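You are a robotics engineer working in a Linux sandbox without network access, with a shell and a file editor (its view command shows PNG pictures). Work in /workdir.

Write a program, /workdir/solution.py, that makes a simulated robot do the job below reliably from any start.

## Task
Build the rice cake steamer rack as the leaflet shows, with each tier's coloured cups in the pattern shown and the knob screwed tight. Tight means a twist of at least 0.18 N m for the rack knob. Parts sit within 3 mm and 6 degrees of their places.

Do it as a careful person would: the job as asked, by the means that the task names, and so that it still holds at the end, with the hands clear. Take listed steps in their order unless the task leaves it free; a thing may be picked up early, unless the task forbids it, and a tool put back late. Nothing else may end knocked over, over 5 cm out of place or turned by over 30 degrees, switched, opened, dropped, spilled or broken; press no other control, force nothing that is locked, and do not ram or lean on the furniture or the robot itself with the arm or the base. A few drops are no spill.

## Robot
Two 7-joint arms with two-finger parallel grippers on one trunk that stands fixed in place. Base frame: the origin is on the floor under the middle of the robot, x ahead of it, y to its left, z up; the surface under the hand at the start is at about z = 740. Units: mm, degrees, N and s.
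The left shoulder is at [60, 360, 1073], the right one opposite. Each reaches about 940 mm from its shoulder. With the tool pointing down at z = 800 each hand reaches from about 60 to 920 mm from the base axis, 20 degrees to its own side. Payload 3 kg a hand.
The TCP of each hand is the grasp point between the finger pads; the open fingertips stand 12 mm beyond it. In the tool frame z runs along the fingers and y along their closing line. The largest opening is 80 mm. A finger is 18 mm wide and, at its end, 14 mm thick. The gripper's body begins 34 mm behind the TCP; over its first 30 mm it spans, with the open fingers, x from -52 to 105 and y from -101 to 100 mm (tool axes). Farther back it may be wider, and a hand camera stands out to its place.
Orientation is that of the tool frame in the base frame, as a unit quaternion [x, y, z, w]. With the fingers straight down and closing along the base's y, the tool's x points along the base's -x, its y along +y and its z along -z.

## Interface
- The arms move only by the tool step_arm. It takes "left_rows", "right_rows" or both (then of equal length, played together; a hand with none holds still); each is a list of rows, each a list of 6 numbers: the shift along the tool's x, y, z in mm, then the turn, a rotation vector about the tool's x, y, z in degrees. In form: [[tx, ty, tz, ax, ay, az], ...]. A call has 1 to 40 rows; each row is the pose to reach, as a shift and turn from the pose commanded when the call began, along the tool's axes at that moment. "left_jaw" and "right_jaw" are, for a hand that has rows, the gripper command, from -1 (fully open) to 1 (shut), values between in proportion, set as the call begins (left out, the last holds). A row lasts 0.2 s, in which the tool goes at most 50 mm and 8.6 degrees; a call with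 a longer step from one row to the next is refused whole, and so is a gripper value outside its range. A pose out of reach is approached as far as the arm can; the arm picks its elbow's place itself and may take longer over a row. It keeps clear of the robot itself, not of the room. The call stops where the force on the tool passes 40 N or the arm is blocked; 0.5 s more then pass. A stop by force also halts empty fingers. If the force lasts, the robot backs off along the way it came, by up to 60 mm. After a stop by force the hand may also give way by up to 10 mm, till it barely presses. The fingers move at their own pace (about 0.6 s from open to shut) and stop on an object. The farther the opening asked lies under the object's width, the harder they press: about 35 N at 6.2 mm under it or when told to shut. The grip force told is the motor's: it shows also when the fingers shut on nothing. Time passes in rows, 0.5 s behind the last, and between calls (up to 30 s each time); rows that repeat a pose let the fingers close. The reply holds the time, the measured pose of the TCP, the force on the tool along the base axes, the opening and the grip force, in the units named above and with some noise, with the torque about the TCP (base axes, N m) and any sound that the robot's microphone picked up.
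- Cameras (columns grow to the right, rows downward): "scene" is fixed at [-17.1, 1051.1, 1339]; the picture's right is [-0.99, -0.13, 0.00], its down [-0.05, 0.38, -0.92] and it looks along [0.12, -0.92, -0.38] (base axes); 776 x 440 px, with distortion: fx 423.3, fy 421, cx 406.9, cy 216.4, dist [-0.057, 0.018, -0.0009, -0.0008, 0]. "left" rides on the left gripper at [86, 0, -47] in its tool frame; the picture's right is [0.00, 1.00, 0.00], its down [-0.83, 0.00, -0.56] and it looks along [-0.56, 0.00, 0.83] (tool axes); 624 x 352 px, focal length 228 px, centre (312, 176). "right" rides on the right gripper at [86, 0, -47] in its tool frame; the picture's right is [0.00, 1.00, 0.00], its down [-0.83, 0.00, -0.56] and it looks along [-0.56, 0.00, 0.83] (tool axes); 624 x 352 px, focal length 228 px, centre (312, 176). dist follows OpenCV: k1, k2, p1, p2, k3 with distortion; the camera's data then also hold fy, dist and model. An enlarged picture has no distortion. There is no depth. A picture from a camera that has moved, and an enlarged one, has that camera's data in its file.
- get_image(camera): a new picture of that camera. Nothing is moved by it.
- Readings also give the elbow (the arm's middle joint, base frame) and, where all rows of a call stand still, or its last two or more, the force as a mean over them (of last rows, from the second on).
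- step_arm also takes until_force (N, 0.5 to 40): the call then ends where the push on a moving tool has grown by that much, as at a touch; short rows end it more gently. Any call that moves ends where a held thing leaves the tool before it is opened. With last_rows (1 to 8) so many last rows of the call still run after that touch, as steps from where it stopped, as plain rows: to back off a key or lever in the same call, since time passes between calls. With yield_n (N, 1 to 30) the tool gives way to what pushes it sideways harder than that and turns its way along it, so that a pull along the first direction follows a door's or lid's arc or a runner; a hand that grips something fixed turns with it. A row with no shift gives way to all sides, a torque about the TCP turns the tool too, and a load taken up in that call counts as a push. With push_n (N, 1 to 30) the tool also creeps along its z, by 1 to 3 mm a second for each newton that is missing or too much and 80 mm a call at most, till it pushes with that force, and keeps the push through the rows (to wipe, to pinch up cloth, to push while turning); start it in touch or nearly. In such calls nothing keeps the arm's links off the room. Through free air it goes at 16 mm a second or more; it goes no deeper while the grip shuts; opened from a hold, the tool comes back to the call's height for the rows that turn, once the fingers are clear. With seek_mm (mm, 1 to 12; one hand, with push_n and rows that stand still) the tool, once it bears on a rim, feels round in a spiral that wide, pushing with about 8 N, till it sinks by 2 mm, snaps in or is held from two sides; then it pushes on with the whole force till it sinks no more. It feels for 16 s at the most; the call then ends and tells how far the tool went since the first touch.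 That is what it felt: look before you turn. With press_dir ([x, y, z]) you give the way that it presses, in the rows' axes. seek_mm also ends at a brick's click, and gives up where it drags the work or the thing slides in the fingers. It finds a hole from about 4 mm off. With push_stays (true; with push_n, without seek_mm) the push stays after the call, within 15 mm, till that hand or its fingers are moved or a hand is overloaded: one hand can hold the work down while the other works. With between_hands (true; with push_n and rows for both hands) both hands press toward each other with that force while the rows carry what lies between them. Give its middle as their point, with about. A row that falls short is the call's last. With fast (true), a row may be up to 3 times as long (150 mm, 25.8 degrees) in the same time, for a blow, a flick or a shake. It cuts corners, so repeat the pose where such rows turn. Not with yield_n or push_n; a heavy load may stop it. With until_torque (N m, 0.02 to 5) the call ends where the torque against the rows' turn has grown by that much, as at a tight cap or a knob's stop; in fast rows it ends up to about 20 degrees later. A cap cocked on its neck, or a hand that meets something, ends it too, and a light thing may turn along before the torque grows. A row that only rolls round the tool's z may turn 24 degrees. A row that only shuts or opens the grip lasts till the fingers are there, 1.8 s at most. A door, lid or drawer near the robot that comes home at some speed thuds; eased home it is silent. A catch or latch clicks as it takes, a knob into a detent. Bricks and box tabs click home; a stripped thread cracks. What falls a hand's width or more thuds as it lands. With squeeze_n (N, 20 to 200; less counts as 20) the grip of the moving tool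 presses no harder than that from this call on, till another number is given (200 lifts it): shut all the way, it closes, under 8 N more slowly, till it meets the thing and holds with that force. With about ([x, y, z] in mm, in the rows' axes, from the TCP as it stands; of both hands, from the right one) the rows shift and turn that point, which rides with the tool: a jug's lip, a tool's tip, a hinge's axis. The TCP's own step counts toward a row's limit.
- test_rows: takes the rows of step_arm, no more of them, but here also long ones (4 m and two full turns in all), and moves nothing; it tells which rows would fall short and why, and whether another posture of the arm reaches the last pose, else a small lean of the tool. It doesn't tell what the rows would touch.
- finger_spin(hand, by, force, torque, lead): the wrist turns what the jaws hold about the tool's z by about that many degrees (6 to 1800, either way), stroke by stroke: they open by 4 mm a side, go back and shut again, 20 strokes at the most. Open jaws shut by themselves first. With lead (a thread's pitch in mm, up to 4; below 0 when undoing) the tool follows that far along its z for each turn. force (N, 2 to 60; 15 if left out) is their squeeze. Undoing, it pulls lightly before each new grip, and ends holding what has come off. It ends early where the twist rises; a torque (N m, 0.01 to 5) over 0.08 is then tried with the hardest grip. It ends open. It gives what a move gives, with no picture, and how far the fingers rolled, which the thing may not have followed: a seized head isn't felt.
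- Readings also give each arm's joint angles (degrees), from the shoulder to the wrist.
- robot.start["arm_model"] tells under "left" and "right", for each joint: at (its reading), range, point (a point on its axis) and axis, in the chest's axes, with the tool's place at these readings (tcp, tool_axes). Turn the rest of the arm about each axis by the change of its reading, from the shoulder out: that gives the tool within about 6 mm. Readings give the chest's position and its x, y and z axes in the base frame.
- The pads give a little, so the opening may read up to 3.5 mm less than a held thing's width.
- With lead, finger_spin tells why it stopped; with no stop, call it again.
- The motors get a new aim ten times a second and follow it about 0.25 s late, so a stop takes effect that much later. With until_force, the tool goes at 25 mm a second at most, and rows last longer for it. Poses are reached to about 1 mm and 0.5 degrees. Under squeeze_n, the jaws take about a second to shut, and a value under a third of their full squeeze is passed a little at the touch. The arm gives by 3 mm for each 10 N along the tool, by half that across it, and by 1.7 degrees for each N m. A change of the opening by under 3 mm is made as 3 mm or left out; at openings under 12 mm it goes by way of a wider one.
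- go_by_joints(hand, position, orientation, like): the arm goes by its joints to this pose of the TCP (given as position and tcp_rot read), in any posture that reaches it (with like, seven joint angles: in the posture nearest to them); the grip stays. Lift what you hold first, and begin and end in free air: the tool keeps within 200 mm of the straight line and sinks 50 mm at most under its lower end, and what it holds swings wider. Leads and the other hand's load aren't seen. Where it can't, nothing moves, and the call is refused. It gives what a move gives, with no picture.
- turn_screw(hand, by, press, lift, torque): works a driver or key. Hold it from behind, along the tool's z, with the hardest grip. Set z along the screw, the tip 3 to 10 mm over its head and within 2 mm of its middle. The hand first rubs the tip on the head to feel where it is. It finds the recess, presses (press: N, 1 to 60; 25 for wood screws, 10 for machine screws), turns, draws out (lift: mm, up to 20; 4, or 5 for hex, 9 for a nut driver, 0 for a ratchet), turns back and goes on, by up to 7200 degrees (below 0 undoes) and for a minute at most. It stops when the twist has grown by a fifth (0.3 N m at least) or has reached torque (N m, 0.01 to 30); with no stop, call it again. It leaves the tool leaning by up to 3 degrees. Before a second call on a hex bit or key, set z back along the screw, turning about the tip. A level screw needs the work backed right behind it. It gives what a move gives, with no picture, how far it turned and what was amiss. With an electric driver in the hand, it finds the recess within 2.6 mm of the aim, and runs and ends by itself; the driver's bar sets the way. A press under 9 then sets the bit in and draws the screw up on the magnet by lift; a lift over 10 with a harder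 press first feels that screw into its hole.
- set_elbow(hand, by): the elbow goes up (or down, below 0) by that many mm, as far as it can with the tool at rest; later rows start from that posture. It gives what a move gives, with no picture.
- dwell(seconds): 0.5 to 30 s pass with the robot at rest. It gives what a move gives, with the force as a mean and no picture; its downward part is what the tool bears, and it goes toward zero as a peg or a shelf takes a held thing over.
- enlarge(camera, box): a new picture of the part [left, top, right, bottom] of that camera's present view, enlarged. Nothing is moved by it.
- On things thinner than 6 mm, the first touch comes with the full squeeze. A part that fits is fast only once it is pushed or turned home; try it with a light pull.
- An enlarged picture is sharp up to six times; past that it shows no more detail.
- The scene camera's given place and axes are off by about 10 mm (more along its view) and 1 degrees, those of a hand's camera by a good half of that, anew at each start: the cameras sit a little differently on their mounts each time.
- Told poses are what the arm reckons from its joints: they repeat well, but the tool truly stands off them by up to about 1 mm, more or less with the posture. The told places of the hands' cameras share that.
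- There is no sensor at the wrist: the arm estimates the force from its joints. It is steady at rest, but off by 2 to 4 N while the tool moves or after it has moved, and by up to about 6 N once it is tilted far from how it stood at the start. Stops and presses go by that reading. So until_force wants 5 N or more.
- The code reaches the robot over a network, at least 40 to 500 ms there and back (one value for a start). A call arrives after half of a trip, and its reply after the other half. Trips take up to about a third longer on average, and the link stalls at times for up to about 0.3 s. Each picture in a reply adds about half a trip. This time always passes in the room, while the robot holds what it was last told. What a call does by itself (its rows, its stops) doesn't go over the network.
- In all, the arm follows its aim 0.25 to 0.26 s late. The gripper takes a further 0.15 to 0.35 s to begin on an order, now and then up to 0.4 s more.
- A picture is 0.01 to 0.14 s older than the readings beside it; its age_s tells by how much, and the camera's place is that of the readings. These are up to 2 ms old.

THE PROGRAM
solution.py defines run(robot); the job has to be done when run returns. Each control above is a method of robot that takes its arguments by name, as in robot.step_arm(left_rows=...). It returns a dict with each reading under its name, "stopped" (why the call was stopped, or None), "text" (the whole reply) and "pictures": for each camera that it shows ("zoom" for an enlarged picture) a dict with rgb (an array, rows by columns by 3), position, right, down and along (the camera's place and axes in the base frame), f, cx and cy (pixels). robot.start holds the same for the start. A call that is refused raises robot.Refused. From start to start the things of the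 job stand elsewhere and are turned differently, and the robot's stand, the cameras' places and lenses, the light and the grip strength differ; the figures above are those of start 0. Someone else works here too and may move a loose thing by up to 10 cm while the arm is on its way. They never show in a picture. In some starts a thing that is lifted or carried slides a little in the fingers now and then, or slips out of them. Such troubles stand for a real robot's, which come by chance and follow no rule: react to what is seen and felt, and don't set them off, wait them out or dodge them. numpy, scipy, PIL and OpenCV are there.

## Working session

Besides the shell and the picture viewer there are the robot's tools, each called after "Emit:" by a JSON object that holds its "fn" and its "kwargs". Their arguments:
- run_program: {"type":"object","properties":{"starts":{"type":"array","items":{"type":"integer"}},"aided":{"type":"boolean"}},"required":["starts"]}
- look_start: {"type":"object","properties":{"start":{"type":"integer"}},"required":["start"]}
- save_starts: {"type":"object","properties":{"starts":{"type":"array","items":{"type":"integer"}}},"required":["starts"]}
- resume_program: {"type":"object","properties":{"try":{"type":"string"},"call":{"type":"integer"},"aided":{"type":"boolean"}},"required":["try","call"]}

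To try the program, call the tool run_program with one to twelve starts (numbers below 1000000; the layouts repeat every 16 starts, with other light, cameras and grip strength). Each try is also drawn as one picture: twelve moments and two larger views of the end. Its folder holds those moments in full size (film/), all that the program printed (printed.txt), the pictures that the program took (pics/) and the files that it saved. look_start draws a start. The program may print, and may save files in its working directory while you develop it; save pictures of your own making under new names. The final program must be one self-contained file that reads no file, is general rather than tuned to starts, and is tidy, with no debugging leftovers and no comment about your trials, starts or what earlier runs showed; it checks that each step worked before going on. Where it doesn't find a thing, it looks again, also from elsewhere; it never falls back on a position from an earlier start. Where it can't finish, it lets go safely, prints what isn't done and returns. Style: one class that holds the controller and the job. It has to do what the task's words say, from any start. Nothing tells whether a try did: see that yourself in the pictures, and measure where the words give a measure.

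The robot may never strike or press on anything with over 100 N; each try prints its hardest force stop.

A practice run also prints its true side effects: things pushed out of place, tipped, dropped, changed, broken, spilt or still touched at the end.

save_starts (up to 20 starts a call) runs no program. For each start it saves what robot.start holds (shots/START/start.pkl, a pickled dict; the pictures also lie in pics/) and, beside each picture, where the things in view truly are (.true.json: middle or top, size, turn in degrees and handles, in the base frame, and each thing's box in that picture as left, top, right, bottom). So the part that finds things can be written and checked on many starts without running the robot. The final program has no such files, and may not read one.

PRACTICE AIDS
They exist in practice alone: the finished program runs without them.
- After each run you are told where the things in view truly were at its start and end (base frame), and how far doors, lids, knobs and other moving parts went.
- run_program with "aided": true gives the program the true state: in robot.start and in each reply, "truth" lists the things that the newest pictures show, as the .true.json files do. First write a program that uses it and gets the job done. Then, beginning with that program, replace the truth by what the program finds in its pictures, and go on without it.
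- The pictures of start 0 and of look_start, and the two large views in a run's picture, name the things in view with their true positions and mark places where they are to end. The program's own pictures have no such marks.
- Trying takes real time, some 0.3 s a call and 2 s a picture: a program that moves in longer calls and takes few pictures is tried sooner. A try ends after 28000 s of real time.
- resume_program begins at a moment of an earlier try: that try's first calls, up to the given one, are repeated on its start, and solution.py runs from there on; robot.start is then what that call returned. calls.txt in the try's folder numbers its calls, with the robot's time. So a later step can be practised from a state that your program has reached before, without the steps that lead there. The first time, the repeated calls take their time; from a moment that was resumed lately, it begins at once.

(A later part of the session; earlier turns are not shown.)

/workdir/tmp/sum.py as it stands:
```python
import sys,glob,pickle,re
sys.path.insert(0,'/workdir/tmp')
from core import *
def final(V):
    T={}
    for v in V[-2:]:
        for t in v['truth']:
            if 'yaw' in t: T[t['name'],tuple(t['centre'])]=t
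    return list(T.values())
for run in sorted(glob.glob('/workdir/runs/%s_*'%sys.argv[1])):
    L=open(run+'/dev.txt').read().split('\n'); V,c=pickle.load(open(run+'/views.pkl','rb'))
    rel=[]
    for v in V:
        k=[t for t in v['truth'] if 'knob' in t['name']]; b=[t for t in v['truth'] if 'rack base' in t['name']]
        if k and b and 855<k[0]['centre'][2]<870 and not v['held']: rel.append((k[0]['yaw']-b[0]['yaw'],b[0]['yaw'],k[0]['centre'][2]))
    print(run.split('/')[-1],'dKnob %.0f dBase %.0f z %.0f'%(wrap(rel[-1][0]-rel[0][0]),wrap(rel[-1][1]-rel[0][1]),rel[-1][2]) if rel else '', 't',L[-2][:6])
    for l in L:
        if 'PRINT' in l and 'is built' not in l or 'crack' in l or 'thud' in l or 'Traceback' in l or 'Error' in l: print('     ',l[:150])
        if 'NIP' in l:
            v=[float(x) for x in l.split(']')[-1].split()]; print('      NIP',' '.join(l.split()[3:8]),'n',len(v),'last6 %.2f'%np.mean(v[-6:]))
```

Emit:
{"fn": "run_program", "kwargs": {"starts": [52,55,76,61,50,51,54,57,58,59,62,69], "aided": true}}

```text
start 52: the program ran to its end; ended at 1003 s after 591 calls; force stops 0; side effects: none; picture: runs/020_start52/film.png
truly, at the start (base frame, mm): steamer rack base middle [492.0, 1.0, 800.0], turned -81.0 degrees; pink cake cup middle [276.0, 374.0, 759.0], turned -171.0 degrees; pink cake cup middle [376.0, 475.0, 754.0], turned -149.0 degrees; green cake cup middle [291.0, 451.0, 754.0], turned 36.0 degrees; pink cake cup middle [606.0, 211.0, 762.0], turned 180.0 degrees; green cake cup middle [709.0, 335.0, 754.0], turned 8.0 degrees; yellow cake cup middle [414.0, 186.0, 762.0], turned 25.0 degrees; yellow cake cup middle [581.0, 298.0, 762.0], turned -117.0 degrees; purple cake cup middle [390.0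, 337.0, 762.0], turned -173.0 degrees; yellow cake cup middle [492.0, 197.0, 762.0], turned -90.0 degrees; yellow cake cup middle [326.0, 280.0, 762.0], turned -90.0 degrees; purple cake cup middle [492.0, 363.0, 762.0], turned -90.0 degrees; steamer rack tier middle [501.0, -233.0, 767.0], turned -178.0 degrees; rack knob middle [358.0, -404.0, 755.0], turned -65.0 degrees; steamer leaflet middle [770.0, 20.0, 873.0], turned -93.0 degrees; white cake box right side middle [468.0, 649.0, 741.0], turned to -0.0 degrees (shut 90.0, open 0.0)
truly, at the end (base frame, mm): steamer rack base middle [492.0, 0.0, 800.0], turned -80.0 degrees; green cake cup middle [482.0, 64.0, 770.0], turned -135.0 degrees; pink cake cup middle [542.0, 41.0, 770.0], turned 141.0 degrees; pink cake cup middle [503.0, -64.0, 770.0], turned 120.0 degrees; green cake cup middle [553.0, -22.0, 770.0], turned -2.0 degrees; yellow cake cup middle [502.0, -63.0, 826.0], turned 34.0 degrees; yellow cake cup middle [482.0, 64.0, 826.0], turned -130.0 degrees; purple cake cup middle [540.0, 40.0, 826.0], turned -173.0 degrees; yellow cake cup middle [552.0, -24.0, 826.0], turned -40.0 degrees; yellow cake cup middle [433.0, 23.0, 826.0], turned 159.0 degrees; purple cake cup middle [443.0, -41.0, 826.0], turned -61.0 degrees; steamer rack tier middle [492.0, 0.0, 827.0], turned -141.0 degrees; rack knob middle [492.0, 0.0, 861.0], turned 60.0 degrees; white cake box right front ear middle [361.0, 649.0, 741.0], turned to -0.0 degrees (shut 90.0, open 0.0); white cake box right side middle [468.0, 649.0, 741.0], turned to -0.0 degrees (shut 90.0, open 0.0); folded orange t-shirt middle [605.0, -575.0, 771.0], turned -89.0 degrees
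truly, parts that move: white cake box right side turns from 90 (shut) to 0 (open) degrees: -0 at the start, -0 to -0 on the way, -0 at the end; white cake box right front ear turns from 90 (shut) to 0 (open) degrees: -0 at the start, -0 to -0 on the way, -0 at the end
241 Setback: the cup did not go home
1003 The rack is built.
real 1616 s, 591 calls

start 55: the program ran to its end; ended at 840 s after 539 calls; force stops 0; side effects: none; picture: runs/020_start55/film.png
truly, at the start (base frame, mm): steamer rack base middle [477.0, 72.0, 800.0], turned -83.0 degrees; pink cake cup middle [401.0, 343.0, 762.0], turned -27.0 degrees; green cake cup middle [271.0, 225.0, 758.0], turned -116.0 degrees; pink cake cup middle [689.0, 393.0, 754.0], turned 17.0 degrees; green cake cup middle [660.0, 304.0, 754.0], turned 82.0 degrees; pink cake cup middle [403.0, 535.0, 754.0], turned 178.0 degrees; green cake cup middle [562.0, 226.0, 762.0], turned 79.0 degrees; yellow cake cup middle [409.0, 247.0, 762.0], turned -90.0 degrees; yellow cake cup middle [561.0, 387.0, 762.0], turned -162.0 degrees; purple cake cup middle [606.0, 506.0, 754.0], turned -135.0 degrees; yellow cake cup middle [492.0, 247.0, 762.0], turned -90.0 degrees; yellow cake cup middle [260.0, 379.0, 754.0], turned 82.0 degrees; purple cake cup middle [492.0, 413.0, 762.0], turned -90.0 degrees; steamer rack tier middle [425.0, -165.0, 767.0], turned 93.0 degrees; rack knob middle [259.0, -207.0, 755.0], turned 174.0 degrees; steamer leaflet middle [793.0, 38.0, 873.0], turned -90.0 degrees
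truly, at the end (base frame, mm): steamer rack base middle [476.0, 68.0, 800.0], turned -84.0 degrees; pink cake cup middle [416.0, 95.0, 770.0], turned -141.0 degrees; green cake cup middle [468.0, 133.0, 770.0], turned 40.0 degrees; pink cake cup middle [527.0, 105.0, 770.0], turned 104.0 degrees; green cake cup middle [424.0, 31.0, 770.0], turned 136.0 degrees; yellow cake cup middle [481.0, 5.0, 826.0], turned -144.0 degrees; yellow cake cup middle [534.0, 41.0, 826.0], turned 164.0 degrees; purple cake cup middle [528.0, 105.0, 826.0], turned 159.0 degrees; yellow cake cup middle [469.0, 132.0, 826.0], turned -95.0 degrees; yellow cake cup middle [417.0, 95.0, 826.0], turned -21.0 degrees; purple cake cup middle [423.0, 31.0, 826.0], turned -75.0 degrees; steamer rack tier middle [475.0, 69.0, 827.0], turned 96.0 degrees; rack knob middle [476.0, 68.0, 861.0], turned -153.0 degrees; white cake box right front ear middle [361.0, 699.0, 741.0], turned to -0.0 degrees (shut 90.0, open 0.0); white cake box right side middle [468.0, 699.0, 741.0], turned to -0.0 degrees (shut 90.0, open 0.0); folded orange t-shirt middle [605.0, -525.0, 771.0], turned -89.0 degrees
truly, parts that move: white cake box right front ear turns from 90 (shut) to 0 (open) degrees: -0 at the start, -0 to -0 on the way, -0 at the end; white cake box right back ear turns from 90 (shut) to 0 (open) degrees: 0 at the start, 0 to 0 on the way, 0 at the end; white cake box right side turns from 90 (shut) to 0 (open) degrees: -0 at the start, -0 to -0 on the way, -0 at the end
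840 The rack is built.
real 1360 s, 539 calls

start 76: the program ran to its end; ended at 982 s after 598 calls; force stops 0; side effects: none; picture: runs/020_start76/film.png
truly, at the start (base frame, mm): steamer rack base middle [518.0, 59.0, 800.0], turned -90.0 degrees; pink cake cup middle [542.0, 392.0, 762.0], turned -95.0 degrees; green cake cup middle [331.0, 219.0, 762.0], turned 115.0 degrees; pink cake cup middle [399.0, 532.0, 754.0], turned 175.0 degrees; green cake cup middle [277.0, 368.0, 762.0], turned 88.0 degrees; pink cake cup middle [568.0, 309.0, 762.0], turned 52.0 degrees; green cake cup middle [578.0, 218.0, 762.0], turned 25.0 degrees; yellow cake cup middle [766.0, 418.0, 754.0], turned 82.0 degrees; yellow cake cup middle [670.0, 504.0, 754.0], turned -159.0 degrees; purple cake cup middle [315.0, 444.0, 762.0], turned -5.0 degrees; yellow cake cup middle [478.0, 205.0, 762.0], turned -55.0 degrees; yellow cake cup middle [255.0, 439.0, 759.0], turned 83.0 degrees; purple cake cup middle [472.0, 406.0, 762.0], turned -91.0 degrees; spacer tube middle [315.0, -395.0, 766.0], turned 1.0 degrees; steamer rack tier middle [543.0, -232.0, 767.0], turned 178.0 degrees; rack knob middle [332.0, -52.0, 755.0], turned -71.0 degrees
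truly, at the end (base frame, mm): steamer rack base middle [519.0, 58.0, 800.0], turned -91.0 degrees; pink cake cup middle [575.0, 88.0, 770.0], turned -166.0 degrees; green cake cup middle [573.0, 23.0, 770.0], turned 113.0 degrees; pink cake cup middle [465.0, 90.0, 770.0], turned 145.0 degrees; green cake cup middle [520.0, 122.0, 770.0], turned -82.0 degrees; pink cake cup middle [519.0, -7.0, 770.0], turned 12.0 degrees; green cake cup middle [464.0, 25.0, 770.0], turned 115.0 degrees; yellow cake cup middle [576.0, 25.0, 826.0], turned 43.0 degrees; yellow cake cup middle [521.0, -7.0, 826.0], turned -180.0 degrees; purple cake cup middle [465.0, 24.0, 826.0], turned -26.0 degrees; yellow cake cup middle [519.0, 120.0, 826.0], turned -45.0 degrees; yellow cake cup middle [463.0, 89.0, 826.0], turned -38.0 degrees; purple cake cup middle [575.0, 88.0, 826.0], turned -141.0 degrees; steamer rack tier middle [519.0, 57.0, 827.0], turned -150.0 degrees; rack knob middle [519.0, 58.0, 861.0], turned -92.0 degrees; white cake box right front ear middle [361.0, 700.0, 741.0], turned to -0.0 degrees (shut 90.0, open 0.0)
truly, parts that move: white cake box right front ear turns from 90 (shut) to 0 (open) degrees: -0 at the start, -0 to -0 on the way, -0 at the end
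83 Setback: the fingers did not close on the cup
982 The rack is built.
real 1517 s, 598 calls

start 61: the program ran to its end; ended at 982 s after 581 calls; force stops 0; side effects: none; picture: runs/020_start61/film.png
truly, at the start (base frame, mm): steamer rack base middle [529.0, 12.0, 800.0], turned -97.0 degrees; pink cake cup middle [810.0, 390.0, 754.0], turned -115.0 degrees; green cake cup middle [445.0, 535.0, 754.0], turned -3.0 degrees; pink cake cup middle [611.0, 287.0, 762.0], turned 89.0 degrees; green cake cup middle [578.0, 540.0, 754.0], turned 91.0 degrees; pink cake cup middle [401.0, 450.0, 762.0], turned -17.0 degrees; green cake cup middle [617.0, 208.0, 762.0], turned 127.0 degrees; yellow cake cup middle [414.0, 209.0, 762.0], turned 57.0 degrees; yellow cake cup middle [719.0, 404.0, 754.0], turned 166.0 degrees; purple cake cup middle [326.0, 236.0, 759.0], turned 151.0 degrees; yellow cake cup middle [442.0, 289.0, 762.0], turned 106.0 degrees; yellow cake cup middle [310.0, 460.0, 754.0], turned -124.0 degrees; purple cake cup middle [541.0, 413.0, 762.0], turned -90.0 degrees; spacer tube middle [297.0, -303.0, 750.0], turned -89.0 degrees; steamer rack tier middle [618.0, -285.0, 767.0], turned -176.0 degrees; rack knob middle [354.0, -12.0, 755.0], turned -109.0 degrees
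truly, at the end (base frame, mm): steamer rack base middle [531.0, 13.0, 800.0], turned -104.0 degrees; pink cake cup middle [515.0, -49.0, 770.0], turned 161.0 degrees; green cake cup middle [470.0, -5.0, 770.0], turned -26.0 degrees; pink cake cup middle [594.0, 29.0, 770.0], turned 18.0 degrees; green cake cup middle [548.0, 75.0, 770.0], turned 39.0 degrees; pink cake cup middle [483.0, 59.0, 770.0], turned 18.0 degrees; green cake cup middle [578.0, -32.0, 770.0], turned 103.0 degrees; yellow cake cup middle [575.0, -33.0, 826.0], turned 32.0 degrees; yellow cake cup middle [549.0, 74.0, 826.0], turned 166.0 degrees; purple cake cup middle [594.0, 29.0, 826.0], turned 38.0 degrees; yellow cake cup middle [515.0, -47.0, 826.0], turned 61.0 degrees; yellow cake cup middle [487.0, 57.0, 826.0], turned 35.0 degrees; purple cake cup middle [470.0, -3.0, 826.0], turned -95.0 degrees; steamer rack tier middle [531.0, 13.0, 827.0], turned -165.0 degrees; rack knob middle [531.0, 13.0, 861.0], turned 154.0 degrees; white cake box right front ear middle [411.0, 700.0, 741.0], turned to -0.0 degrees (shut 90.0, open 0.0)
truly, parts that move: white cake box right front ear turns from 90 (shut) to 0 (open) degrees: -0 at the start, -0 to -0 on the way, -0 at the end
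982 The rack is built.
real 1558 s, 581 calls

start 50: the program ran to its end; ended at 902 s after 534 calls; force stops 0; side effects: none; picture: runs/020_start50/film.png
truly, at the start (base frame, mm): steamer rack base middle [575.0, -103.0, 800.0], turned -91.0 degrees; pink cake cup middle [562.0, 73.0, 762.0], turned -92.0 degrees; green cake cup middle [409.0, 58.0, 762.0], turned -178.0 degrees; pink cake cup middle [496.0, 219.0, 762.0], turned 163.0 degrees; green cake cup middle [504.0, 152.0, 762.0], turned -92.0 degrees; pink cake cup middle [386.0, 227.0, 762.0], turned 147.0 degrees; green cake cup middle [556.0, 376.0, 754.0], turned -14.0 degrees; yellow cake cup middle [501.0, 70.0, 762.0], turned -92.0 degrees; yellow cake cup middle [874.0, 214.0, 754.0], turned -5.0 degrees; purple cake cup middle [473.0, 379.0, 754.0], turned 28.0 degrees; yellow cake cup middle [675.0, 143.0, 762.0], turned -16.0 degrees; yellow cake cup middle [421.0, 156.0, 762.0], turned -92.0 degrees; purple cake cup middle [591.0, 232.0, 762.0], turned -92.0 degrees; spacer tube middle [435.0, -458.0, 774.0], turned -94.0 degrees; steamer rack tier middle [518.0, -315.0, 767.0], turned 3.0 degrees; rack knob middle [374.0, -191.0, 755.0], turned -147.0 degrees
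truly, at the end (base frame, mm): steamer rack base middle [578.0, -105.0, 800.0], turned -96.0 degrees; pink cake cup middle [571.0, -168.0, 770.0], turned 172.0 degrees; green cake cup middle [585.0, -41.0, 770.0], turned -144.0 degrees; pink cake cup middle [635.0, -78.0, 770.0], turned 175.0 degrees; green cake cup middle [520.0, -132.0, 770.0], turned -58.0 degrees; pink cake cup middle [526.0, -67.0, 770.0], turned -148.0 degrees; green cake cup middle [630.0, -142.0, 770.0], turned -33.0 degrees; yellow cake cup middle [572.0, -168.0, 826.0], turned -98.0 degrees; yellow cake cup middle [525.0, -68.0, 826.0], turned -41.0 degrees; purple cake cup middle [519.0, -132.0, 826.0], turned 33.0 degrees; yellow cake cup middle [584.0, -42.0, 826.0], turned -32.0 degrees; yellow cake cup middle [630.0, -144.0, 826.0], turned -106.0 degrees; purple cake cup middle [637.0, -80.0, 826.0], turned -88.0 degrees; spacer tube middle [578.0, -104.0, 782.0], turned -60.0 degrees; steamer rack tier middle [578.0, -105.0, 827.0], turned 24.0 degrees; rack knob middle [578.0, -105.0, 861.0], turned -155.0 degrees
902 The rack is built.
real 1478 s, 534 calls

start 51: the program ran to its end; ended at 842 s after 560 calls; force stops 0; side effects: none; picture: runs/020_start51/film.png
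truly, at the start (base frame, mm): steamer rack base middle [572.0, -77.0, 800.0], turned -101.0 degrees; pink cake cup middle [591.0, 230.0, 762.0], turned -90.0 degrees; green cake cup middle [373.0, 135.0, 759.0], turned 118.0 degrees; pink cake cup middle [458.0, 434.0, 754.0], turned -60.0 degrees; green cake cup middle [726.0, 312.0, 759.0], turned 115.0 degrees; pink cake cup middle [547.0, 456.0, 754.0], turned 82.0 degrees; green cake cup middle [520.0, 164.0, 762.0], turned 2.0 degrees; yellow cake cup middle [497.0, 243.0, 762.0], turned -6.0 degrees; yellow cake cup middle [709.0, 152.0, 762.0], turned 36.0 degrees; purple cake cup middle [424.0, 300.0, 762.0], turned -3.0 degrees; yellow cake cup middle [591.0, 147.0, 762.0], turned -90.0 degrees; yellow cake cup middle [425.0, 230.0, 762.0], turned -90.0 degrees; purple cake cup middle [591.0, 313.0, 762.0], turned -90.0 degrees; spacer tube middle [384.0, -185.0, 766.0], turned 3.0 degrees; steamer rack tier middle [595.0, -336.0, 767.0], turned 6.0 degrees; rack knob middle [358.0, -375.0, 755.0], turned -35.0 degrees
truly, at the end (base frame, mm): steamer rack base middle [575.0, -77.0, 800.0], turned -105.0 degrees; pink cake cup middle [638.0, -62.0, 770.0], turned -157.0 degrees; green cake cup middle [513.0, -93.0, 770.0], turned -97.0 degrees; pink cake cup middle [559.0, -139.0, 770.0], turned -166.0 degrees; green cake cup middle [591.0, -16.0, 770.0], turned 59.0 degrees; pink cake cup middle [530.0, -30.0, 770.0], turned 67.0 degrees; green cake cup middle [621.0, -124.0, 770.0], turned -63.0 degrees; yellow cake cup middle [592.0, -17.0, 826.0], turned -11.0 degrees; yellow cake cup middle [530.0, -31.0, 826.0], turned -9.0 degrees; purple cake cup middle [637.0, -61.0, 826.0], turned -48.0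 degrees; yellow cake cup middle [620.0, -123.0, 826.0], turned -86.0 degrees; yellow cake cup middle [558.0, -138.0, 826.0], turned 174.0 degrees; purple cake cup middle [513.0, -93.0, 826.0], turned -88.0 degrees; steamer rack tier middle [575.0, -77.0, 827.0], turned 14.0 degrees; rack knob middle [575.0, -77.0, 861.0], turned -63.0 degrees; white cake box right front ear middle [461.0, 600.0, 741.0], turned to -0.0 degrees (shut 90.0, open 0.0)
truly, parts that move: white cake box right front ear turns from 90 (shut) to 0 (open) degrees: -0 at the start, -0 to -0 on the way, -0 at the end
286 Setback: the spacer slipped out of the fingers
842 The rack is built.
real 1459 s, 560 calls

start 54: the program ran to its end; ended at 813 s after 496 calls; force stops 0; side effects: none; picture: runs/020_start54/film.png
truly, at the start (base frame, mm): steamer rack base middle [557.0, 61.0, 800.0], turned -92.0 degrees; pink cake cup middle [542.0, 330.0, 762.0], turned -90.0 degrees; green cake cup middle [316.0, 253.0, 754.0], turned 26.0 degrees; pink cake cup middle [592.0, 556.0, 754.0], turned 61.0 degrees; green cake cup middle [392.0, 510.0, 754.0], turned 167.0 degrees; pink cake cup middle [634.0, 339.0, 762.0], turned 37.0 degrees; green cake cup middle [638.0, 212.0, 762.0], turned 31.0 degrees; yellow cake cup middle [441.0, 210.0, 762.0], turned 38.0 degrees; yellow cake cup middle [763.0, 384.0, 754.0], turned -55.0 degrees; purple cake cup middle [400.0, 406.0, 762.0], turned -21.0 degrees; yellow cake cup middle [542.0, 247.0, 762.0], turned -90.0 degrees; yellow cake cup middle [376.0, 330.0, 762.0], turned -90.0 degrees; purple cake cup middle [542.0, 413.0, 762.0], turned -90.0 degrees; spacer tube middle [370.0, -63.0, 750.0], turned -2.0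 degrees; steamer rack tier middle [567.0, -242.0, 767.0], turned -87.0 degrees; rack knob middle [302.0, -298.0, 755.0], turned 32.0 degrees
truly, at the end (base frame, mm): steamer rack base middle [558.0, 62.0, 800.0], turned -92.0 degrees; pink cake cup middle [556.0, -3.0, 770.0], turned -162.0 degrees; green cake cup middle [503.0, 31.0, 770.0], turned 94.0 degrees; pink cake cup middle [504.0, 96.0, 770.0], turned 88.0 degrees; green cake cup middle [612.0, 27.0, 770.0], turned 29.0 degrees; yellow cake cup middle [613.0, 28.0, 826.0], turned 35.0 degrees; yellow cake cup middle [554.0, -3.0, 826.0], turned -118.0 degrees; purple cake cup middle [502.0, 32.0, 826.0], turned 6.0 degrees; yellow cake cup middle [562.0, 125.0, 826.0], turned -104.0 degrees; yellow cake cup middle [505.0, 96.0, 826.0], turned -163.0 degrees; purple cake cup middle [615.0, 90.0, 826.0], turned -143.0 degrees; steamer rack tier middle [558.0, 62.0, 827.0], turned -93.0 degrees; rack knob middle [558.0, 62.0, 861.0], turned 70.0 degrees; white cake box right front ear middle [411.0, 699.0, 741.0], turned to -0.0 degrees (shut 90.0, open 0.0); white cake box right side middle [518.0, 699.0, 741.0], turned to -0.0 degrees (shut 90.0, open 0.0); folded orange t-shirt middle [655.0, -525.0, 771.0], turned -89.0 degrees
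truly, parts that move: white cake box right front ear turns from 90 (shut) to 0 (open) degrees: -0 at the start, -0 to -0 on the way, -0 at the end; white cake box right side turns from 90 (shut) to 0 (open) degrees: -0 at the start, -0 to -0 on the way, -0 at the end
813 The rack is built.
real 1360 s, 496 calls

start 57: the program ran to its end; ended at 911 s after 527 calls; force stops 0; side effects: none; picture: runs/020_start57/film.png
truly, at the start (base frame, mm): steamer rack base middle [586.0, -166.0, 800.0], turned -90.0 degrees; pink cake cup middle [541.0, 22.0, 762.0], turned 162.0 degrees; green cake cup middle [390.0, 8.0, 762.0], turned 19.0 degrees; pink cake cup middle [795.0, 116.0, 754.0], turned 46.0 degrees; green cake cup middle [508.0, 102.0, 762.0], turned -134.0 degrees; pink cake cup middle [620.0, 318.0, 754.0], turned -154.0 degrees; green cake cup middle [824.0, 208.0, 754.0], turned 53.0 degrees; yellow cake cup middle [698.0, 60.0, 762.0], turned 65.0 degrees; yellow cake cup middle [674.0, 215.0, 762.0], turned -128.0 degrees; purple cake cup middle [487.0, 184.0, 762.0], turned -137.0 degrees; yellow cake cup middle [623.0, -4.0, 759.0], turned -172.0 degrees; yellow cake cup middle [401.0, 228.0, 762.0], turned 94.0 degrees; purple cake cup middle [591.0, 213.0, 762.0], turned -90.0 degrees; spacer tube middle [709.0, -242.0, 766.0], turned -7.0 degrees; steamer rack tier middle [605.0, -425.0, 767.0], turned -72.0 degrees; rack knob middle [393.0, -469.0, 763.0], turned 138.0 degrees
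truly, at the end (base frame, mm): steamer rack base middle [543.0, -217.0, 800.0], turned -96.0 degrees; pink cake cup middle [537.0, -281.0, 770.0], turned 106.0 degrees; green cake cup middle [483.0, -243.0, 770.0], turned -76.0 degrees; pink cake cup middle [491.0, -178.0, 770.0], turned 30.0 degrees; pink cake cup middle [601.0, -190.0, 770.0], turned 140.0 degrees; green cake cup middle [550.0, -152.0, 770.0], turned 56.0 degrees; yellow cake cup middle [536.0, -281.0, 826.0], turned -2.0 degrees; yellow cake cup middle [492.0, -180.0, 826.0], turned -166.0 degrees; purple cake cup middle [602.0, -191.0, 826.0], turned 177.0 degrees; yellow cake cup middle [549.0, -154.0, 826.0], turned -157.0 degrees; yellow cake cup middle [596.0, -255.0, 826.0], turned 7.0 degrees; purple cake cup middle [484.0, -242.0, 826.0], turned -127.0 degrees; steamer rack tier middle [543.0, -217.0, 827.0], turned -36.0 degrees; rack knob middle [543.0, -217.0, 861.0], turned -171.0 degrees; white cake box inner wall middle [408.0, 610.0, 741.0], turned to -0.0 degrees (shut 90.0, open 0.0); white cake box wall top middle [435.0, 610.0, 741.0], turned to -0.0 degrees (shut 90.0, open 0.0)
truly, parts that move: white cake box inner wall turns from 90 (shut) to 0 (open) degrees: -0 at the start, -0 to -0 on the way, -0 at the end; white cake box wall top turns from 90 (shut) to 0 (open) degrees: -0 at the start, -0 to -0 on the way, -0 at the end
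40 Setback: the base is no longer where it was
911 The rack is built.
real 1479 s, 527 calls

start 58: the program ran to its end; ended at 873 s after 560 calls; force stops 0; side effects: none; picture: runs/020_start58/film.png
truly, at the start (base frame, mm): steamer rack base middle [583.0, 44.0, 800.0], turned -82.0 degrees; pink cake cup middle [652.0, 462.0, 759.0], turned 92.0 degrees; green cake cup middle [353.0, 210.0, 759.0], turned 64.0 degrees; pink cake cup middle [687.0, 386.0, 762.0], turned 8.0 degrees; green cake cup middle [428.0, 292.0, 762.0], turned -49.0 degrees; pink cake cup middle [451.0, 414.0, 762.0], turned -98.0 degrees; green cake cup middle [660.0, 226.0, 762.0], turned -147.0 degrees; yellow cake cup middle [481.0, 201.0, 762.0], turned 112.0 degrees; yellow cake cup middle [721.0, 511.0, 754.0], turned 95.0 degrees; purple cake cup middle [489.0, 519.0, 754.0], turned -21.0 degrees; yellow cake cup middle [572.0, 258.0, 762.0], turned -93.0 degrees; yellow cake cup middle [355.0, 396.0, 759.0], turned 80.0 degrees; purple cake cup middle [571.0, 408.0, 762.0], turned -90.0 degrees; spacer tube middle [381.0, -45.0, 766.0], turned 66.0 degrees; steamer rack tier middle [622.0, -247.0, 767.0], turned -88.0 degrees; rack knob middle [393.0, -295.0, 763.0], turned 2.0 degrees
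truly, at the end (base frame, mm): steamer rack base middle [583.0, 44.0, 800.0], turned -84.0 degrees; pink cake cup middle [525.0, 70.0, 770.0], turned 169.0 degrees; green cake cup middle [642.0, 18.0, 770.0], turned -63.0 degrees; pink cake cup middle [589.0, -21.0, 770.0], turned -172.0 degrees; green cake cup middle [576.0, 108.0, 770.0], turned -98.0 degrees; yellow cake cup middle [643.0, 17.0, 826.0], turned -22.0 degrees; yellow cake cup middle [577.0, 106.0, 826.0], turned 51.0 degrees; purple cake cup middle [636.0, 82.0, 826.0], turned -78.0 degrees; yellow cake cup middle [590.0, -19.0, 826.0], turned -99.0 degrees; yellow cake cup middle [525.0, 70.0, 826.0], turned -45.0 degrees; purple cake cup middle [533.0, 7.0, 826.0], turned -75.0 degrees; steamer rack tier middle [583.0, 44.0, 827.0], turned -85.0 degrees; rack knob middle [583.0, 44.0, 861.0], turned 15.0 degrees; white cake box right front ear middle [461.0, 699.0, 741.0], turned to -0.0 degrees (shut 90.0, open 0.0); white cake box right side middle [568.0, 699.0, 741.0], turned to -0.0 degrees (shut 90.0, open 0.0); white cake box inner wall middle [408.0, 810.0, 741.0], turned to -0.0 degrees (shut 90.0, open 0.0)
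truly, parts that move: white cake box right back ear turns from 90 (shut) to 0 (open) degrees: 0 at the start, 0 to 0 on the way, 0 at the end; white cake box right front ear turns from 90 (shut) to 0 (open) degrees: -0 at the start, -0 to -0 on the way, -0 at the end; white cake box right side turns from 90 (shut) to 0 (open) degrees: -0 at the start, -0 to -0 on the way, -0 at the end; white cake box inner wall turns from 90 (shut) to 0 (open) degrees: -0 at the start, -0 to -0 on the way, -0 at the end
202 Setback: no green cup is in sight and in reach
873 The rack is built.
real 1463 s, 560 calls

start 59: the program ran to its end; ended at 792 s after 542 calls; force stops 0; side effects: none; picture: runs/020_start59/film.png
truly, at the start (base frame, mm): steamer rack base middle [513.0, 69.0, 800.0], turned -86.0 degrees; pink cake cup middle [496.0, 336.0, 762.0], turned -37.0 degrees; green cake cup middle [305.0, 527.0, 754.0], turned 18.0 degrees; pink cake cup middle [585.0, 466.0, 759.0], turned -47.0 degrees; green cake cup middle [408.0, 330.0, 762.0], turned -90.0 degrees; pink cake cup middle [294.0, 213.0, 762.0], turned 158.0 degrees; green cake cup middle [612.0, 219.0, 762.0], turned 88.0 degrees; yellow cake cup middle [419.0, 252.0, 762.0], turned 115.0 degrees; yellow cake cup middle [414.0, 523.0, 754.0], turned -176.0 degrees; purple cake cup middle [355.0, 416.0, 762.0], turned -137.0 degrees; yellow cake cup middle [601.0, 360.0, 762.0], turned -94.0 degrees; yellow cake cup middle [537.0, 245.0, 762.0], turned -110.0 degrees; purple cake cup middle [491.0, 413.0, 762.0], turned -90.0 degrees; steamer rack tier middle [487.0, -272.0, 767.0], turned 18.0 degrees; green board middle [465.0, -218.0, 744.0], turned -89.0 degrees; steamer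 leaflet middle [787.0, 12.0, 873.0], turned -88.0 degrees
truly, at the end (base frame, mm): steamer rack base middle [512.0, 67.0, 800.0], turned -87.0 degrees; pink cake cup middle [513.0, 4.0, 770.0], turned -117.0 degrees; green cake cup middle [509.0, 131.0, 770.0], turned 58.0 degrees; pink cake cup middle [454.0, 97.0, 770.0], turned 40.0 degrees; green cake cup middle [569.0, 39.0, 770.0], turned 71.0 degrees; yellow cake cup middle [514.0, 3.0, 826.0], turned 67.0 degrees; yellow cake cup middle [457.0, 97.0, 826.0], turned 116.0 degrees; purple cake cup middle [457.0, 34.0, 826.0], turned -135.0 degrees; yellow cake cup middle [568.0, 38.0, 826.0], turned -123.0 degrees; yellow cake cup middle [510.0, 131.0, 826.0], turned -108.0 degrees; purple cake cup middle [565.0, 100.0, 826.0], turned -138.0 degrees; steamer rack tier middle [512.0, 67.0, 827.0], turned 32.0 degrees; rack knob middle [512.0, 67.0, 861.0], turned -95.0 degrees; white cake box right front ear middle [361.0, 700.0, 741.0], turned to -0.0 degrees (shut 90.0, open 0.0); white cake box right side middle [468.0, 700.0, 741.0], turned to -0.0 degrees (shut 90.0, open 0.0); folded orange t-shirt middle [605.0, -524.0, 771.0], turned -89.0 degrees
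truly, parts that move: white cake box right front ear turns from 90 (shut) to 0 (open) degrees: -0 at the start, -0 to -0 on the way, -0 at the end; white cake box right side turns from 90 (shut) to 0 (open) degrees: -0 at the start, -0 to -0 on the way, -0 at the end
426 Setback: the fingers did not close on the cup
792 The rack is built.
real 1321 s, 542 calls

start 62: the program ran to its end; ended at 1101 s after 625 calls; force stops 0; side effects: none; picture: runs/020_start62/film.png
truly, at the start (base frame, mm): steamer rack base middle [531.0, -109.0, 800.0], turned -95.0 degrees; pink cake cup middle [577.0, 60.0, 762.0], turned 28.0 degrees; green cake cup middle [387.0, 98.0, 762.0], turned -69.0 degrees; pink cake cup middle [411.0, 356.0, 754.0], turned 165.0 degrees; green cake cup middle [336.0, 298.0, 762.0], turned 94.0 degrees; pink cake cup middle [652.0, 142.0, 762.0], turned -50.0 degrees; green cake cup middle [796.0, 201.0, 754.0], turned -81.0 degrees; yellow cake cup middle [467.0, 61.0, 762.0], turned 19.0 degrees; yellow cake cup middle [644.0, 258.0, 762.0], turned -141.0 degrees; purple cake cup middle [324.0, 192.0, 759.0], turned 16.0 degrees; yellow cake cup middle [422.0, 195.0, 762.0], turned 153.0 degrees; yellow cake cup middle [672.0, 384.0, 754.0], turned -108.0 degrees; purple cake cup middle [541.0, 263.0, 762.0], turned -90.0 degrees; spacer tube middle [676.0, -196.0, 766.0], turned 135.0 degrees; steamer rack tier middle [402.0, -489.0, 766.0], turned -88.0 degrees; steamer leaflet middle [806.0, -133.0, 873.0], turned -90.0 degrees
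truly, at the end (base frame, mm): steamer rack base middle [532.0, -111.0, 800.0], turned -97.0 degrees; pink cake cup middle [592.0, -88.0, 770.0], turned -10.0 degrees; green cake cup middle [474.0, -136.0, 770.0], turned -7.0 degrees; pink cake cup middle [481.0, -72.0, 770.0], turned 57.0 degrees; green cake cup middle [541.0, -48.0, 770.0], turned 107.0 degrees; pink cake cup middle [525.0, -175.0, 770.0], turned -107.0 degrees; green cake cup middle [584.0, -151.0, 770.0], turned -98.0 degrees; yellow cake cup middle [526.0, -176.0, 826.0], turned -16.0 degrees; yellow cake cup middle [584.0, -150.0, 826.0], turned -154.0 degrees; purple cake cup middle [475.0, -138.0, 826.0], turned -129.0 degrees; yellow cake cup middle [540.0, -50.0, 826.0], turned 142.0 degrees; yellow cake cup middle [482.0, -73.0, 826.0], turned -164.0 degrees; purple cake cup middle [591.0, -87.0, 826.0], turned -127.0 degrees; steamer rack tier middle [532.0, -112.0, 827.0], turned -36.0 degrees; rack knob middle [532.0, -111.0, 861.0], turned -85.0 degrees; white cake box right front ear middle [411.0, 550.0, 741.0], turned to -0.0 degrees (shut 90.0, open 0.0)
truly, parts that move: white cake box right side turns from 90 (shut) to 0 (open) degrees: -0 at the start, -0 to -0 on the way, -0 at the end; white cake box right front ear turns from 90 (shut) to 0 (open) degrees: -0 at the start, -0 to -0 on the way, -0 at the end; white cake box right lid wing turns from 90 (shut) to 0 (open) degrees: 0 at the start, 0 to 0 on the way, 0 at the end
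445 Setback: the cup did not go home
632 Setback: the cup did not go home
1101 The rack is built.
real 1693 s, 625 calls

start 69: the program ran to its end; ended at 955 s after 544 calls; force stops 0; side effects: none; picture: runs/020_start69/film.png
truly, at the start (base frame, mm): steamer rack base middle [579.0, 29.0, 800.0], turned -89.0 degrees; pink cake cup middle [484.0, 409.0, 758.0], turned -89.0 degrees; green cake cup middle [520.0, 206.0, 762.0], turned -80.0 degrees; pink cake cup middle [702.0, 466.0, 754.0], turned -131.0 degrees; green cake cup middle [488.0, 285.0, 762.0], turned 170.0 degrees; pink cake cup middle [608.0, 211.0, 762.0], turned -151.0 degrees; green cake cup middle [672.0, 293.0, 762.0], turned 69.0 degrees; yellow cake cup middle [353.0, 211.0, 758.0], turned 13.0 degrees; yellow cake cup middle [403.0, 465.0, 754.0], turned 129.0 degrees; purple cake cup middle [653.0, 366.0, 762.0], turned 179.0 degrees; yellow cake cup middle [598.0, 475.0, 754.0], turned -108.0 degrees; yellow cake cup middle [416.0, 308.0, 762.0], turned 11.0 degrees; purple cake cup middle [572.0, 355.0, 762.0], turned -90.0 degrees; spacer tube middle [446.0, -112.0, 766.0], turned 85.0 degrees; steamer rack tier middle [616.0, -330.0, 767.0], turned 8.0 degrees; rack knob middle [566.0, -116.0, 755.0], turned 55.0 degrees
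truly, at the end (base frame, mm): steamer rack base middle [650.0, 39.0, 800.0], turned -92.0 degrees; pink cake cup middle [596.0, 73.0, 770.0], turned -41.0 degrees; green cake cup middle [705.0, 4.0, 770.0], turned 157.0 degrees; green cake cup middle [593.0, 10.0, 770.0], turned -142.0 degrees; pink cake cup middle [648.0, -26.0, 770.0], turned -163.0 degrees; yellow cake cup middle [648.0, -23.0, 826.0], turned -99.0 degrees; yellow cake cup middle [596.0, 73.0, 826.0], turned 88.0 degrees; purple cake cup middle [706.0, 70.0, 826.0], turned 127.0 degrees; yellow cake cup middle [652.0, 103.0, 826.0], turned -150.0 degrees; yellow cake cup middle [703.0, 6.0, 826.0], turned -11.0 degrees; purple cake cup middle [594.0, 9.0, 826.0], turned -70.0 degrees; spacer tube middle [650.0, 39.0, 782.0], turned 100.0 degrees; steamer rack tier middle [650.0, 39.0, 827.0], turned 29.0 degrees; rack knob middle [650.0, 39.0, 861.0], turned -90.0 degrees; white cake box right front ear middle [461.0, 649.0, 741.0], turned to -0.0 degrees (shut 90.0, open 0.0); white cake box right side middle [568.0, 649.0, 741.0], turned to -0.0 degrees (shut 90.0, open 0.0)
truly, parts that move: white cake box right front ear turns from 90 (shut) to 0 (open) degrees: -0 at the start, -0 to -0 on the way, -0 at the end; white cake box right side turns from 90 (shut) to 0 (open) degrees: -0 at the start, -0 to -0 on the way, -0 at the end
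44 Setback: the base is no longer where it was
955 The rack is built.
real 1494 s, 544 calls
```

```bash
cd /workdir; python tmp/sum.py 020 | cut -c1-120; for s in 52 62; do echo == $s; grep -h -B14 "did not go home" runs/020_start$s/dev.txt | grep -E "ring|PLAN|  hold \[|PRINT|reply" | cut -c1-210; done
```

```text
020_start50 dKnob -31 dBase -6 z 861 t  901.7
      NIP True idle -0.08 grip 29.10 n 6 last6 0.42
020_start51 dKnob -32 dBase -4 z 861 t  842.0
       285.9 #187 PRINT Setback: the spacer slipped out of the fingers
      NIP True idle -0.04 grip 33.00 n 6 last6 0.36
020_start52 dKnob -30 dBase 2 z 861 t 1002.6
       240.6 #146 PRINT Setback: the cup did not go home
      NIP True idle 0.02 grip 26.10 n 6 last6 0.39
020_start54 dKnob -31 dBase 0 z 861 t  812.6
      NIP True idle -0.04 grip 34.30 n 6 last6 0.35
020_start55 dKnob -34 dBase 0 z 861 t  840.0
      NIP True idle 0.13 grip 40.50 n 6 last6 0.44
020_start57 dKnob -33 dBase -4 z 861 t  911.2
        40.4 #26 PRINT Setback: the base is no longer where it was
      NIP True idle -0.00 grip 29.30 n 6 last6 0.39
020_start58 dKnob -32 dBase -2 z 861 t  873.4
       202.4 #128 PRINT Setback: no green cup is in sight and in reach
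      NIP True idle -0.09 grip 26.80 n 6 last6 0.50
020_start59 dKnob -33 dBase -2 z 861 t  791.5
       426.1 #299 PRINT Setback: the fingers did not close on the cup
      NIP True idle -0.08 grip 37.90 n 7 last6 0.32
020_start61 dKnob -33 dBase -8 z 861 t  982.0
      NIP True idle -0.01 grip 44.40 n 6 last6 0.45
020_start62 dKnob -30 dBase -2 z 861 t 1101.3
       444.6 #253 PRINT Setback: the cup did not go home
       631.8 #363 PRINT Setback: the cup did not go home
      NIP True idle 0.08 grip 41.80 n 6 last6 0.31
020_start69 dKnob -34 dBase -7 z 861 t  955.3
        43.6 #26 PRINT Setback: the base is no longer where it was
      NIP True idle -0.03 grip 37.30 n 8 last6 0.28
020_start76 dKnob -31 dBase -1 z 861 t  982.2
        83.1 #43 PRINT Setback: the fingers did not close on the cup
      NIP True idle -0.07 grip 37.10 n 7 last6 0.28
== 52
 216.6 #128   hold [-10.7   0.6  15.4] [0.509, 0.007, -0.861] 44.40 green cup [442.7 -38.3 910.8] tilt1.3 q0.88 err[-3.3 -0.3 -4.2] T.tilt6 T.yaw-176
 224.2 #134    reply left [444.4, -38.0, 792.9] [0.2, 0.2, 0.1] 44.40 ["stopped in row 6 (left hand): the force on the tool changed by as much as was asked; the commanded pose now lies on the row's line, as far
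 226.1 #135   hold [-10.9   0.7  15.5] [0.508, -0.002, -0.861] 44.40 green cup [442.8 -38.8 774. ] tilt0.6 q0.78 err[-3.2 -0.8 -4. ] T.tilt6 T.yaw-176
 226.1 #135   ring False [0.1 0.2 4.2] foot [-0.  -0.1  4. ] tilt 0.56 [0.2, 0.2, 0.1] joints [ 30.  30.  15. 127. -90.  26. -54.]
 229.8 #138   hold [-11.    0.5  15.6] [0.515, -0.013, -0.857] 44.40 green cup [442.5 -38.7 910.6] tilt0.8 q0.92 err[-3.5 -0.7 -4.4] T.tilt6 T.yaw-176
 238.7 #145    reply left [444.8, -37.8, 792.6] [0.0, -0.1, 2.8] 44.40 ["stopped in row 6 (left hand): the force on the tool changed by as much as was asked; the commanded pose now lies on the row's line, as fa
 240.6 #146   hold [-10.5   0.5  16.3] [0.452, -0.022, -0.892] 44.40 green cup [444.3 -38.1 773.2] tilt4.4 q0.62 err[-3.7 -1.1 -4.8] T.tilt11 T.yaw-167
 240.6 #146   ring False [0.5 0.5 3.6] foot [2.4 0.8 3.3] tilt 4.38 [0.0, -0.1, 2.8] joints [ 32.  30.  16. 126. -82.  33. -52.]
 240.6 #146 PRINT Setback: the cup did not go home
== 62
 423.5 #237   hold [-4.2 -1.6 16.5] [0.056, 0.034, -0.998] 45.30 yellow cup [ 585.8 -144.   823.5] tilt3.5 q0.68 err[ 1.8  3.  -2.5] T.tilt0 T.yaw138
 423.5 #237   ring False [0.7 0.2 1.2] foot [ 2.4  4.8 -1.5] tilt 3.51 [-0.5, 0.2, 1.0] joints [ 18.  24.   4. 124.  -3.  32. -61.]
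 427.0 #240   hold [-2.7 -1.  15.8] [0.05, 0.03, -0.998] 45.30 yellow cup [ 583.3 -149.7  899.6] tilt0.5 q0.74 err[ 1.3  1.3 -2.4] T.tilt4 T.yaw139
 432.8 #244   hold [-6.9 -1.8 18.6] [0.113, 0.068, -0.991] 45.10 yellow cup [ 584.8 -143.9  822.2] tilt4.4 q0.73 err[ 1.8  5.1 -4.8] T.tilt3 T.yaw139
 432.8 #244   ring False [-0.2  0.3  0.3] foot [ 1.5  5.2 -2.7] tilt 4.40 [0.5, -0.5, 0.6] joints [ 20.  24.   2. 122.  -5.  36. -60.]
 436.4 #247   hold [-6.1 -1.8 19. ] [0.139, 0.095, -0.986] 45.10 yellow cup [ 583.9 -149.3  901.6] tilt2.4 q0.63 err[ 1.9  4.7 -5.4] T.tilt7 T.yaw139
 444.6 #253   hold [-3.  -1.3 17.1] [0.085, 0.111, -0.99] 45.10 yellow cup [ 582.7 -150.9  828.1] tilt3.1 q0.67 err[ 0.7  1.1 -2.9] T.tilt10 T.yaw138
 444.6 #253   ring False [-0.7  0.3  0.8] foot [-1.  -3.3  3.1] tilt 3.11 [0.2, 1.3, 2.6] joints [ 20.  26.   2. 118.  -8.  45. -57.]
 444.6 #253 PRINT Setback: the cup did not go home
 616.5 #352    reply left [473.4, -137.8, 844.8] [0.9, -1.9, 2.1] 43.60 ["stopped in row 6 (left hand): the force on the tool changed by as much as was asked; the commanded pose now lies on the row's line, as f
 618.6 #353    reply left [472.7, -138.0, 843.7] [0.9, -2.5, 2.2] 43.60 ["stopped in row 3 (left hand): the force on the tool changed by as much as was asked; the commanded pose now lies on the row's line, as f
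 620.0 #354   hold [-8.5 -0.  10.8] [0.555, -0.021, -0.831] 43.60 purple cup [ 471.7 -137.8  830. ] tilt0.2 q0.80 err[-5.3  0.2  0. ] T.tilt22 T.yaw-141
 620.0 #354   ring False [-2.1 -1.9  5. ] foot [-2. -2.  5.] tilt 0.21 [0.9, -2.5, 2.2] joints [ 35.  34.  21. 111. -73.  41. -66.]
 623.7 #357   hold [-6.  -1.2 12.8] [0.321, 0.051, -0.946] 43.60 purple cup [ 476.9 -135.3  912. ] tilt15.6 q0.64 err[-2.1  1.7 -0. ] T.tilt22 T.yaw-141
 625.9 #359   hold [-3.9  0.1 13.5] [0.208, -0.011, -0.978] 43.60 purple cup [ 478.3 -138.3  906.7] tilt7.6 q0.69 err[ 0.3  0.7 -0.3] T.tilt7 T.yaw-140
 631.8 #363   hold [-4.6  2.8 12.1] [0.246, -0.175, -0.953] 43.60 purple cup [ 474.5 -141.1  826.4] tilt10.3 q0.60 err[-0.5 -3.1  1.4] T.tilt1 T.yaw-141
 631.8 #363   ring False [ 0.2 -0.4  0.1] foot [-1.  -5.8  1.7] tilt 10.27 [0.7, -2.0, 3.4] joints [ 24.  38.  29. 107. -44.  40. -93.]
 631.8 #363 PRINT Setback: the cup did not go home
```

```bash
cd /workdir; for s in 76 59; do echo == $s; grep -h -B9 "did not close" runs/020_start$s/dev.txt | cut -c1-190; done; echo == 58;  grep -h -B9 "is in sight" runs/020_start58/dev.txt | cut -c1-190
```

```text
== 76
  56.4 #35       knob [332.1 -52.3 755.5] tilt1.0 q0.86 m1.35 err[ 0.1 -0.3  0.5] T.tilt0 T.yaw-71
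  56.4 #35       spacer [ 314.3 -395.   765.1] tilt0.5 q0.94 m0.99 err[-0.7  0.  -0.9] T.tilt0 T.yaw1
  56.4 #35 PLAN 1 ('left', 'green cup [578.6 216.7 762.3] tilt1.7 q0.80', 'pitch 0', 64, np.float64(1.0))
  71.5 #37     fit 1 (4, 2.5, 6) green cup [579.  217.2 762.6] tilt1.5 q1.00 err[ 1.  -0.8  0.6] T.tilt0 T.yaw25
  71.5 #37     fit 1 (4, 0.5, 0.2) green cup [579.6 213.4 754. ] tilt0.0 q0.55 err[ 1.6 -4.6 -8. ] T.tilt0 T.yaw25
  71.5 #37     fit 1 (4, 0.5, 0.2) green cup [579.1 217.1 762.1] tilt0.0 q1.00 err[ 1.1 -0.9  0.1] T.tilt0 T.yaw25
  73.9 #39     fit 2 (4, 2.5, 6) green cup [578.8 217.  761.8] tilt1.0 q0.91 err[ 0.8 -1.  -0.2] T.tilt0 T.yaw25
  73.9 #39     fit 2 (4, 0.5, 0.2) green cup [582.9 214.1 754.1] tilt0.0 q0.42 err[ 4.9 -3.9 -7.9] T.tilt0 T.yaw25
  73.9 #39     fit 2 (4, 0.5, 0.2) green cup [578.6 217.3 762.1] tilt0.0 q0.92 err[ 0.6 -0.7  0.1] T.tilt0 T.yaw25
  83.1 #43 PRINT Setback: the fingers did not close on the cup
== 59
 409.5 #289     fit 1 (4, 3, 5) purple cup [565.5 103.1 826. ] tilt1.1 q0.71 err[0.5 0.1 0. ] T.tilt0 T.yaw-136
 409.5 #289   sits True purple 2 off [-0.9 -1.   1. ]
 409.5 #289 PLAN 1 ('left', 'purple cup [354.7 416.8 761.8] tilt3.3 q0.97', 'pitch 16', 64, np.float64(3.7))
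 413.8 #291     fit 1 (4, 2.5, 6) purple cup [354.3 416.6 762.6] tilt2.1 q1.00 err[-0.7  0.6  0.6] T.tilt0 T.yaw-137
 413.8 #291     fit 1 (4, 0.5, 0.2) purple cup [356.6 416.4 754. ] tilt0.0 q0.53 err[ 1.6  0.4 -8. ] T.tilt0 T.yaw-137
 413.8 #291     fit 1 (4, 0.5, 0.2) purple cup [354.3 416.3 762.1] tilt0.0 q1.00 err[-0.7  0.3  0.1] T.tilt0 T.yaw-137
 415.9 #293     fit 2 (4, 2.5, 6) purple cup [354.3 416.3 762.4] tilt0.9 q0.97 err[-0.7  0.3  0.4] T.tilt0 T.yaw-137
 415.9 #293     fit 2 (4, 0.5, 0.2) purple cup [358.5 416.7 754.1] tilt0.0 q0.45 err[ 3.5  0.7 -7.9] T.tilt0 T.yaw-137
 415.9 #293     fit 2 (4, 0.5, 0.2) purple cup [354.4 416.2 762.2] tilt0.0 q0.96 err[-0.6  0.2  0.2] T.tilt0 T.yaw-137
 426.1 #299 PRINT Setback: the fingers did not close on the cup
== 58
 189.8 #118   hold before [-3.9  0.  13.2] [0.276, 0.0, -0.961]
 189.8 #118   hold [-4.7 -0.1 13.6] [0.314, 0.004, -0.949] 45.40 green cup [532.    4.8 905.8] tilt2.3 q0.86 err[ 1.  -1.2  0.8] T.tilt2 T.yaw-89
 196.8 #124    reply left [531.5, 3.7, 785.6] [1.1, 0.9, -2.3] 45.40 ["stopped in row 6 (left hand): the force on the tool changed by as much as was asked; the commanded pose now lies on the
 198.7 #125   hold before [-4.7 -0.1 13.6] [0.314, 0.004, -0.949]
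 198.7 #125   hold [-4.9  0.1 14.2] [0.329, -0.01, -0.944] 45.40 green cup [531.4   3.4 770.6] tilt1.3 q0.60 err[ 0.4 -1.6  0.6] T.tilt0 T.yaw-90
 198.7 #125   ring True [-0.1 -0.1  1.2] foot [-0.1 -0.7  0.6] tilt 1.30 [1.1, 0.9, -2.3] joints [ 37.  33.  -2. 122. -46.  16. -93.]
 202.4 #128   track True 14 [582.1  43.1 755. ] -82.28 -82.28 err[-0.9 -0.9  0. ] T.tilt0 T.yaw-82
 202.4 #128     fit 1 (4, 3, 5) green cup [531.2   4.3 771.9] tilt1.6 q1.00 err[ 0.2 -0.7  1.9] T.tilt0 T.yaw-90
 202.4 #128   sits True green 5 off [-0.3  0.3  1.9]
 202.4 #128 PRINT Setback: no green cup is in sight and in reach
```

```bash
cd /workdir; echo == 76; grep -h -A40 "did not close" runs/020_start76/dev.txt | grep -E "green cup.* m[01]" | cut -c1-150; echo == 59; grep -h -A60 "did not close" runs/020_start59/dev.txt | grep -E "purple cup.* m[01]" | cut -c1-150; echo == 58; grep -E "SURVEY|green cup.* m[01]|PLAN.*green" runs/020_start58/dev.txt | cut -c1-150; grep -A8 "PLAN.*green cup \[353" runs/020_start58/dev.txt | head -12| cut -c1-150
```

```text
== 76
 115.1 #66      green cup [540.1 249.7 762.5] tilt1.5 q0.86 m1.46 err[ 0.1 -0.3  0.5] T.tilt0 T.yaw26
 115.1 #66      green cup [278.3 369.1 762.8] tilt10.0 q0.86 m1.46 err[1.3 1.1 0.8] T.tilt0 T.yaw88
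 115.1 #66      green cup [331.2 217.8 762.1] tilt2.0 q0.81 m1.41 err[ 0.2 -1.2  0.1] T.tilt0 T.yaw115
== 59
 454.9 #322      purple cup [416.2 416.  761.8] tilt3.2 q0.89 m1.49 err[-0.8  1.  -0.2] T.tilt0 T.yaw-133
== 58
  55.2 #35 SURVEY 1 rack [582.   42.6 755. ] -82.30 leaflet (array([798.2,  13.9, 740. ]), 247) mounts {'right': (array([ 1.9,  5.2, -4.7, -0.1, -0.7,
  55.2 #35      green cup [426.6 291.6 763.2] tilt1.8 q0.79 m1.39 err[-1.4 -0.4  1.2] T.tilt0 T.yaw-49
  55.2 #35      green cup [351.1 209.7 759.8] tilt18.1 q0.74 m1.34 err[-1.9 -0.3  0.8] T.tilt21 T.yaw64
  55.2 #35      green cup [658.5 226.3 764.5] tilt4.2 q0.69 m1.29 err[-1.5  0.3  2.5] T.tilt0 T.yaw-147
  55.2 #35 PLAN 1 ('left', 'green cup [426.6 291.6 763.2] tilt1.8 q0.79', 'pitch 0', 64, np.float64(1.0))
 164.1 #103 PLAN 1 ('left', 'green cup [658.5 226.3 764.5] tilt4.2 q0.69', 'pitch 0', 64, np.float64(1.3))
 169.1 #107 PLAN 1 ('left', 'green cup [351.1 209.7 759.8] tilt18.1 q0.74', 'pitch 16', 64, np.float64(3.7))
 233.6 #149 SURVEY 2 rack [582.6  44.9 755. ] -82.27 leaflet (array([788.5,  56.2, 740. ]), 287) mounts {'right': (array([ 1.9,  5.2, -4.7, -0.1, -0.7
 233.6 #149      green cup [624.7 318.2 764.1] tilt2.0 q0.78 m1.38 err[-2.3  0.2  2.1] T.tilt0 T.yaw-135
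 233.6 #149 PLAN 1 ('left', 'green cup [624.7 318.2 764.1] tilt2.0 q0.78', 'pitch 0', 64, np.float64(3.5))
```

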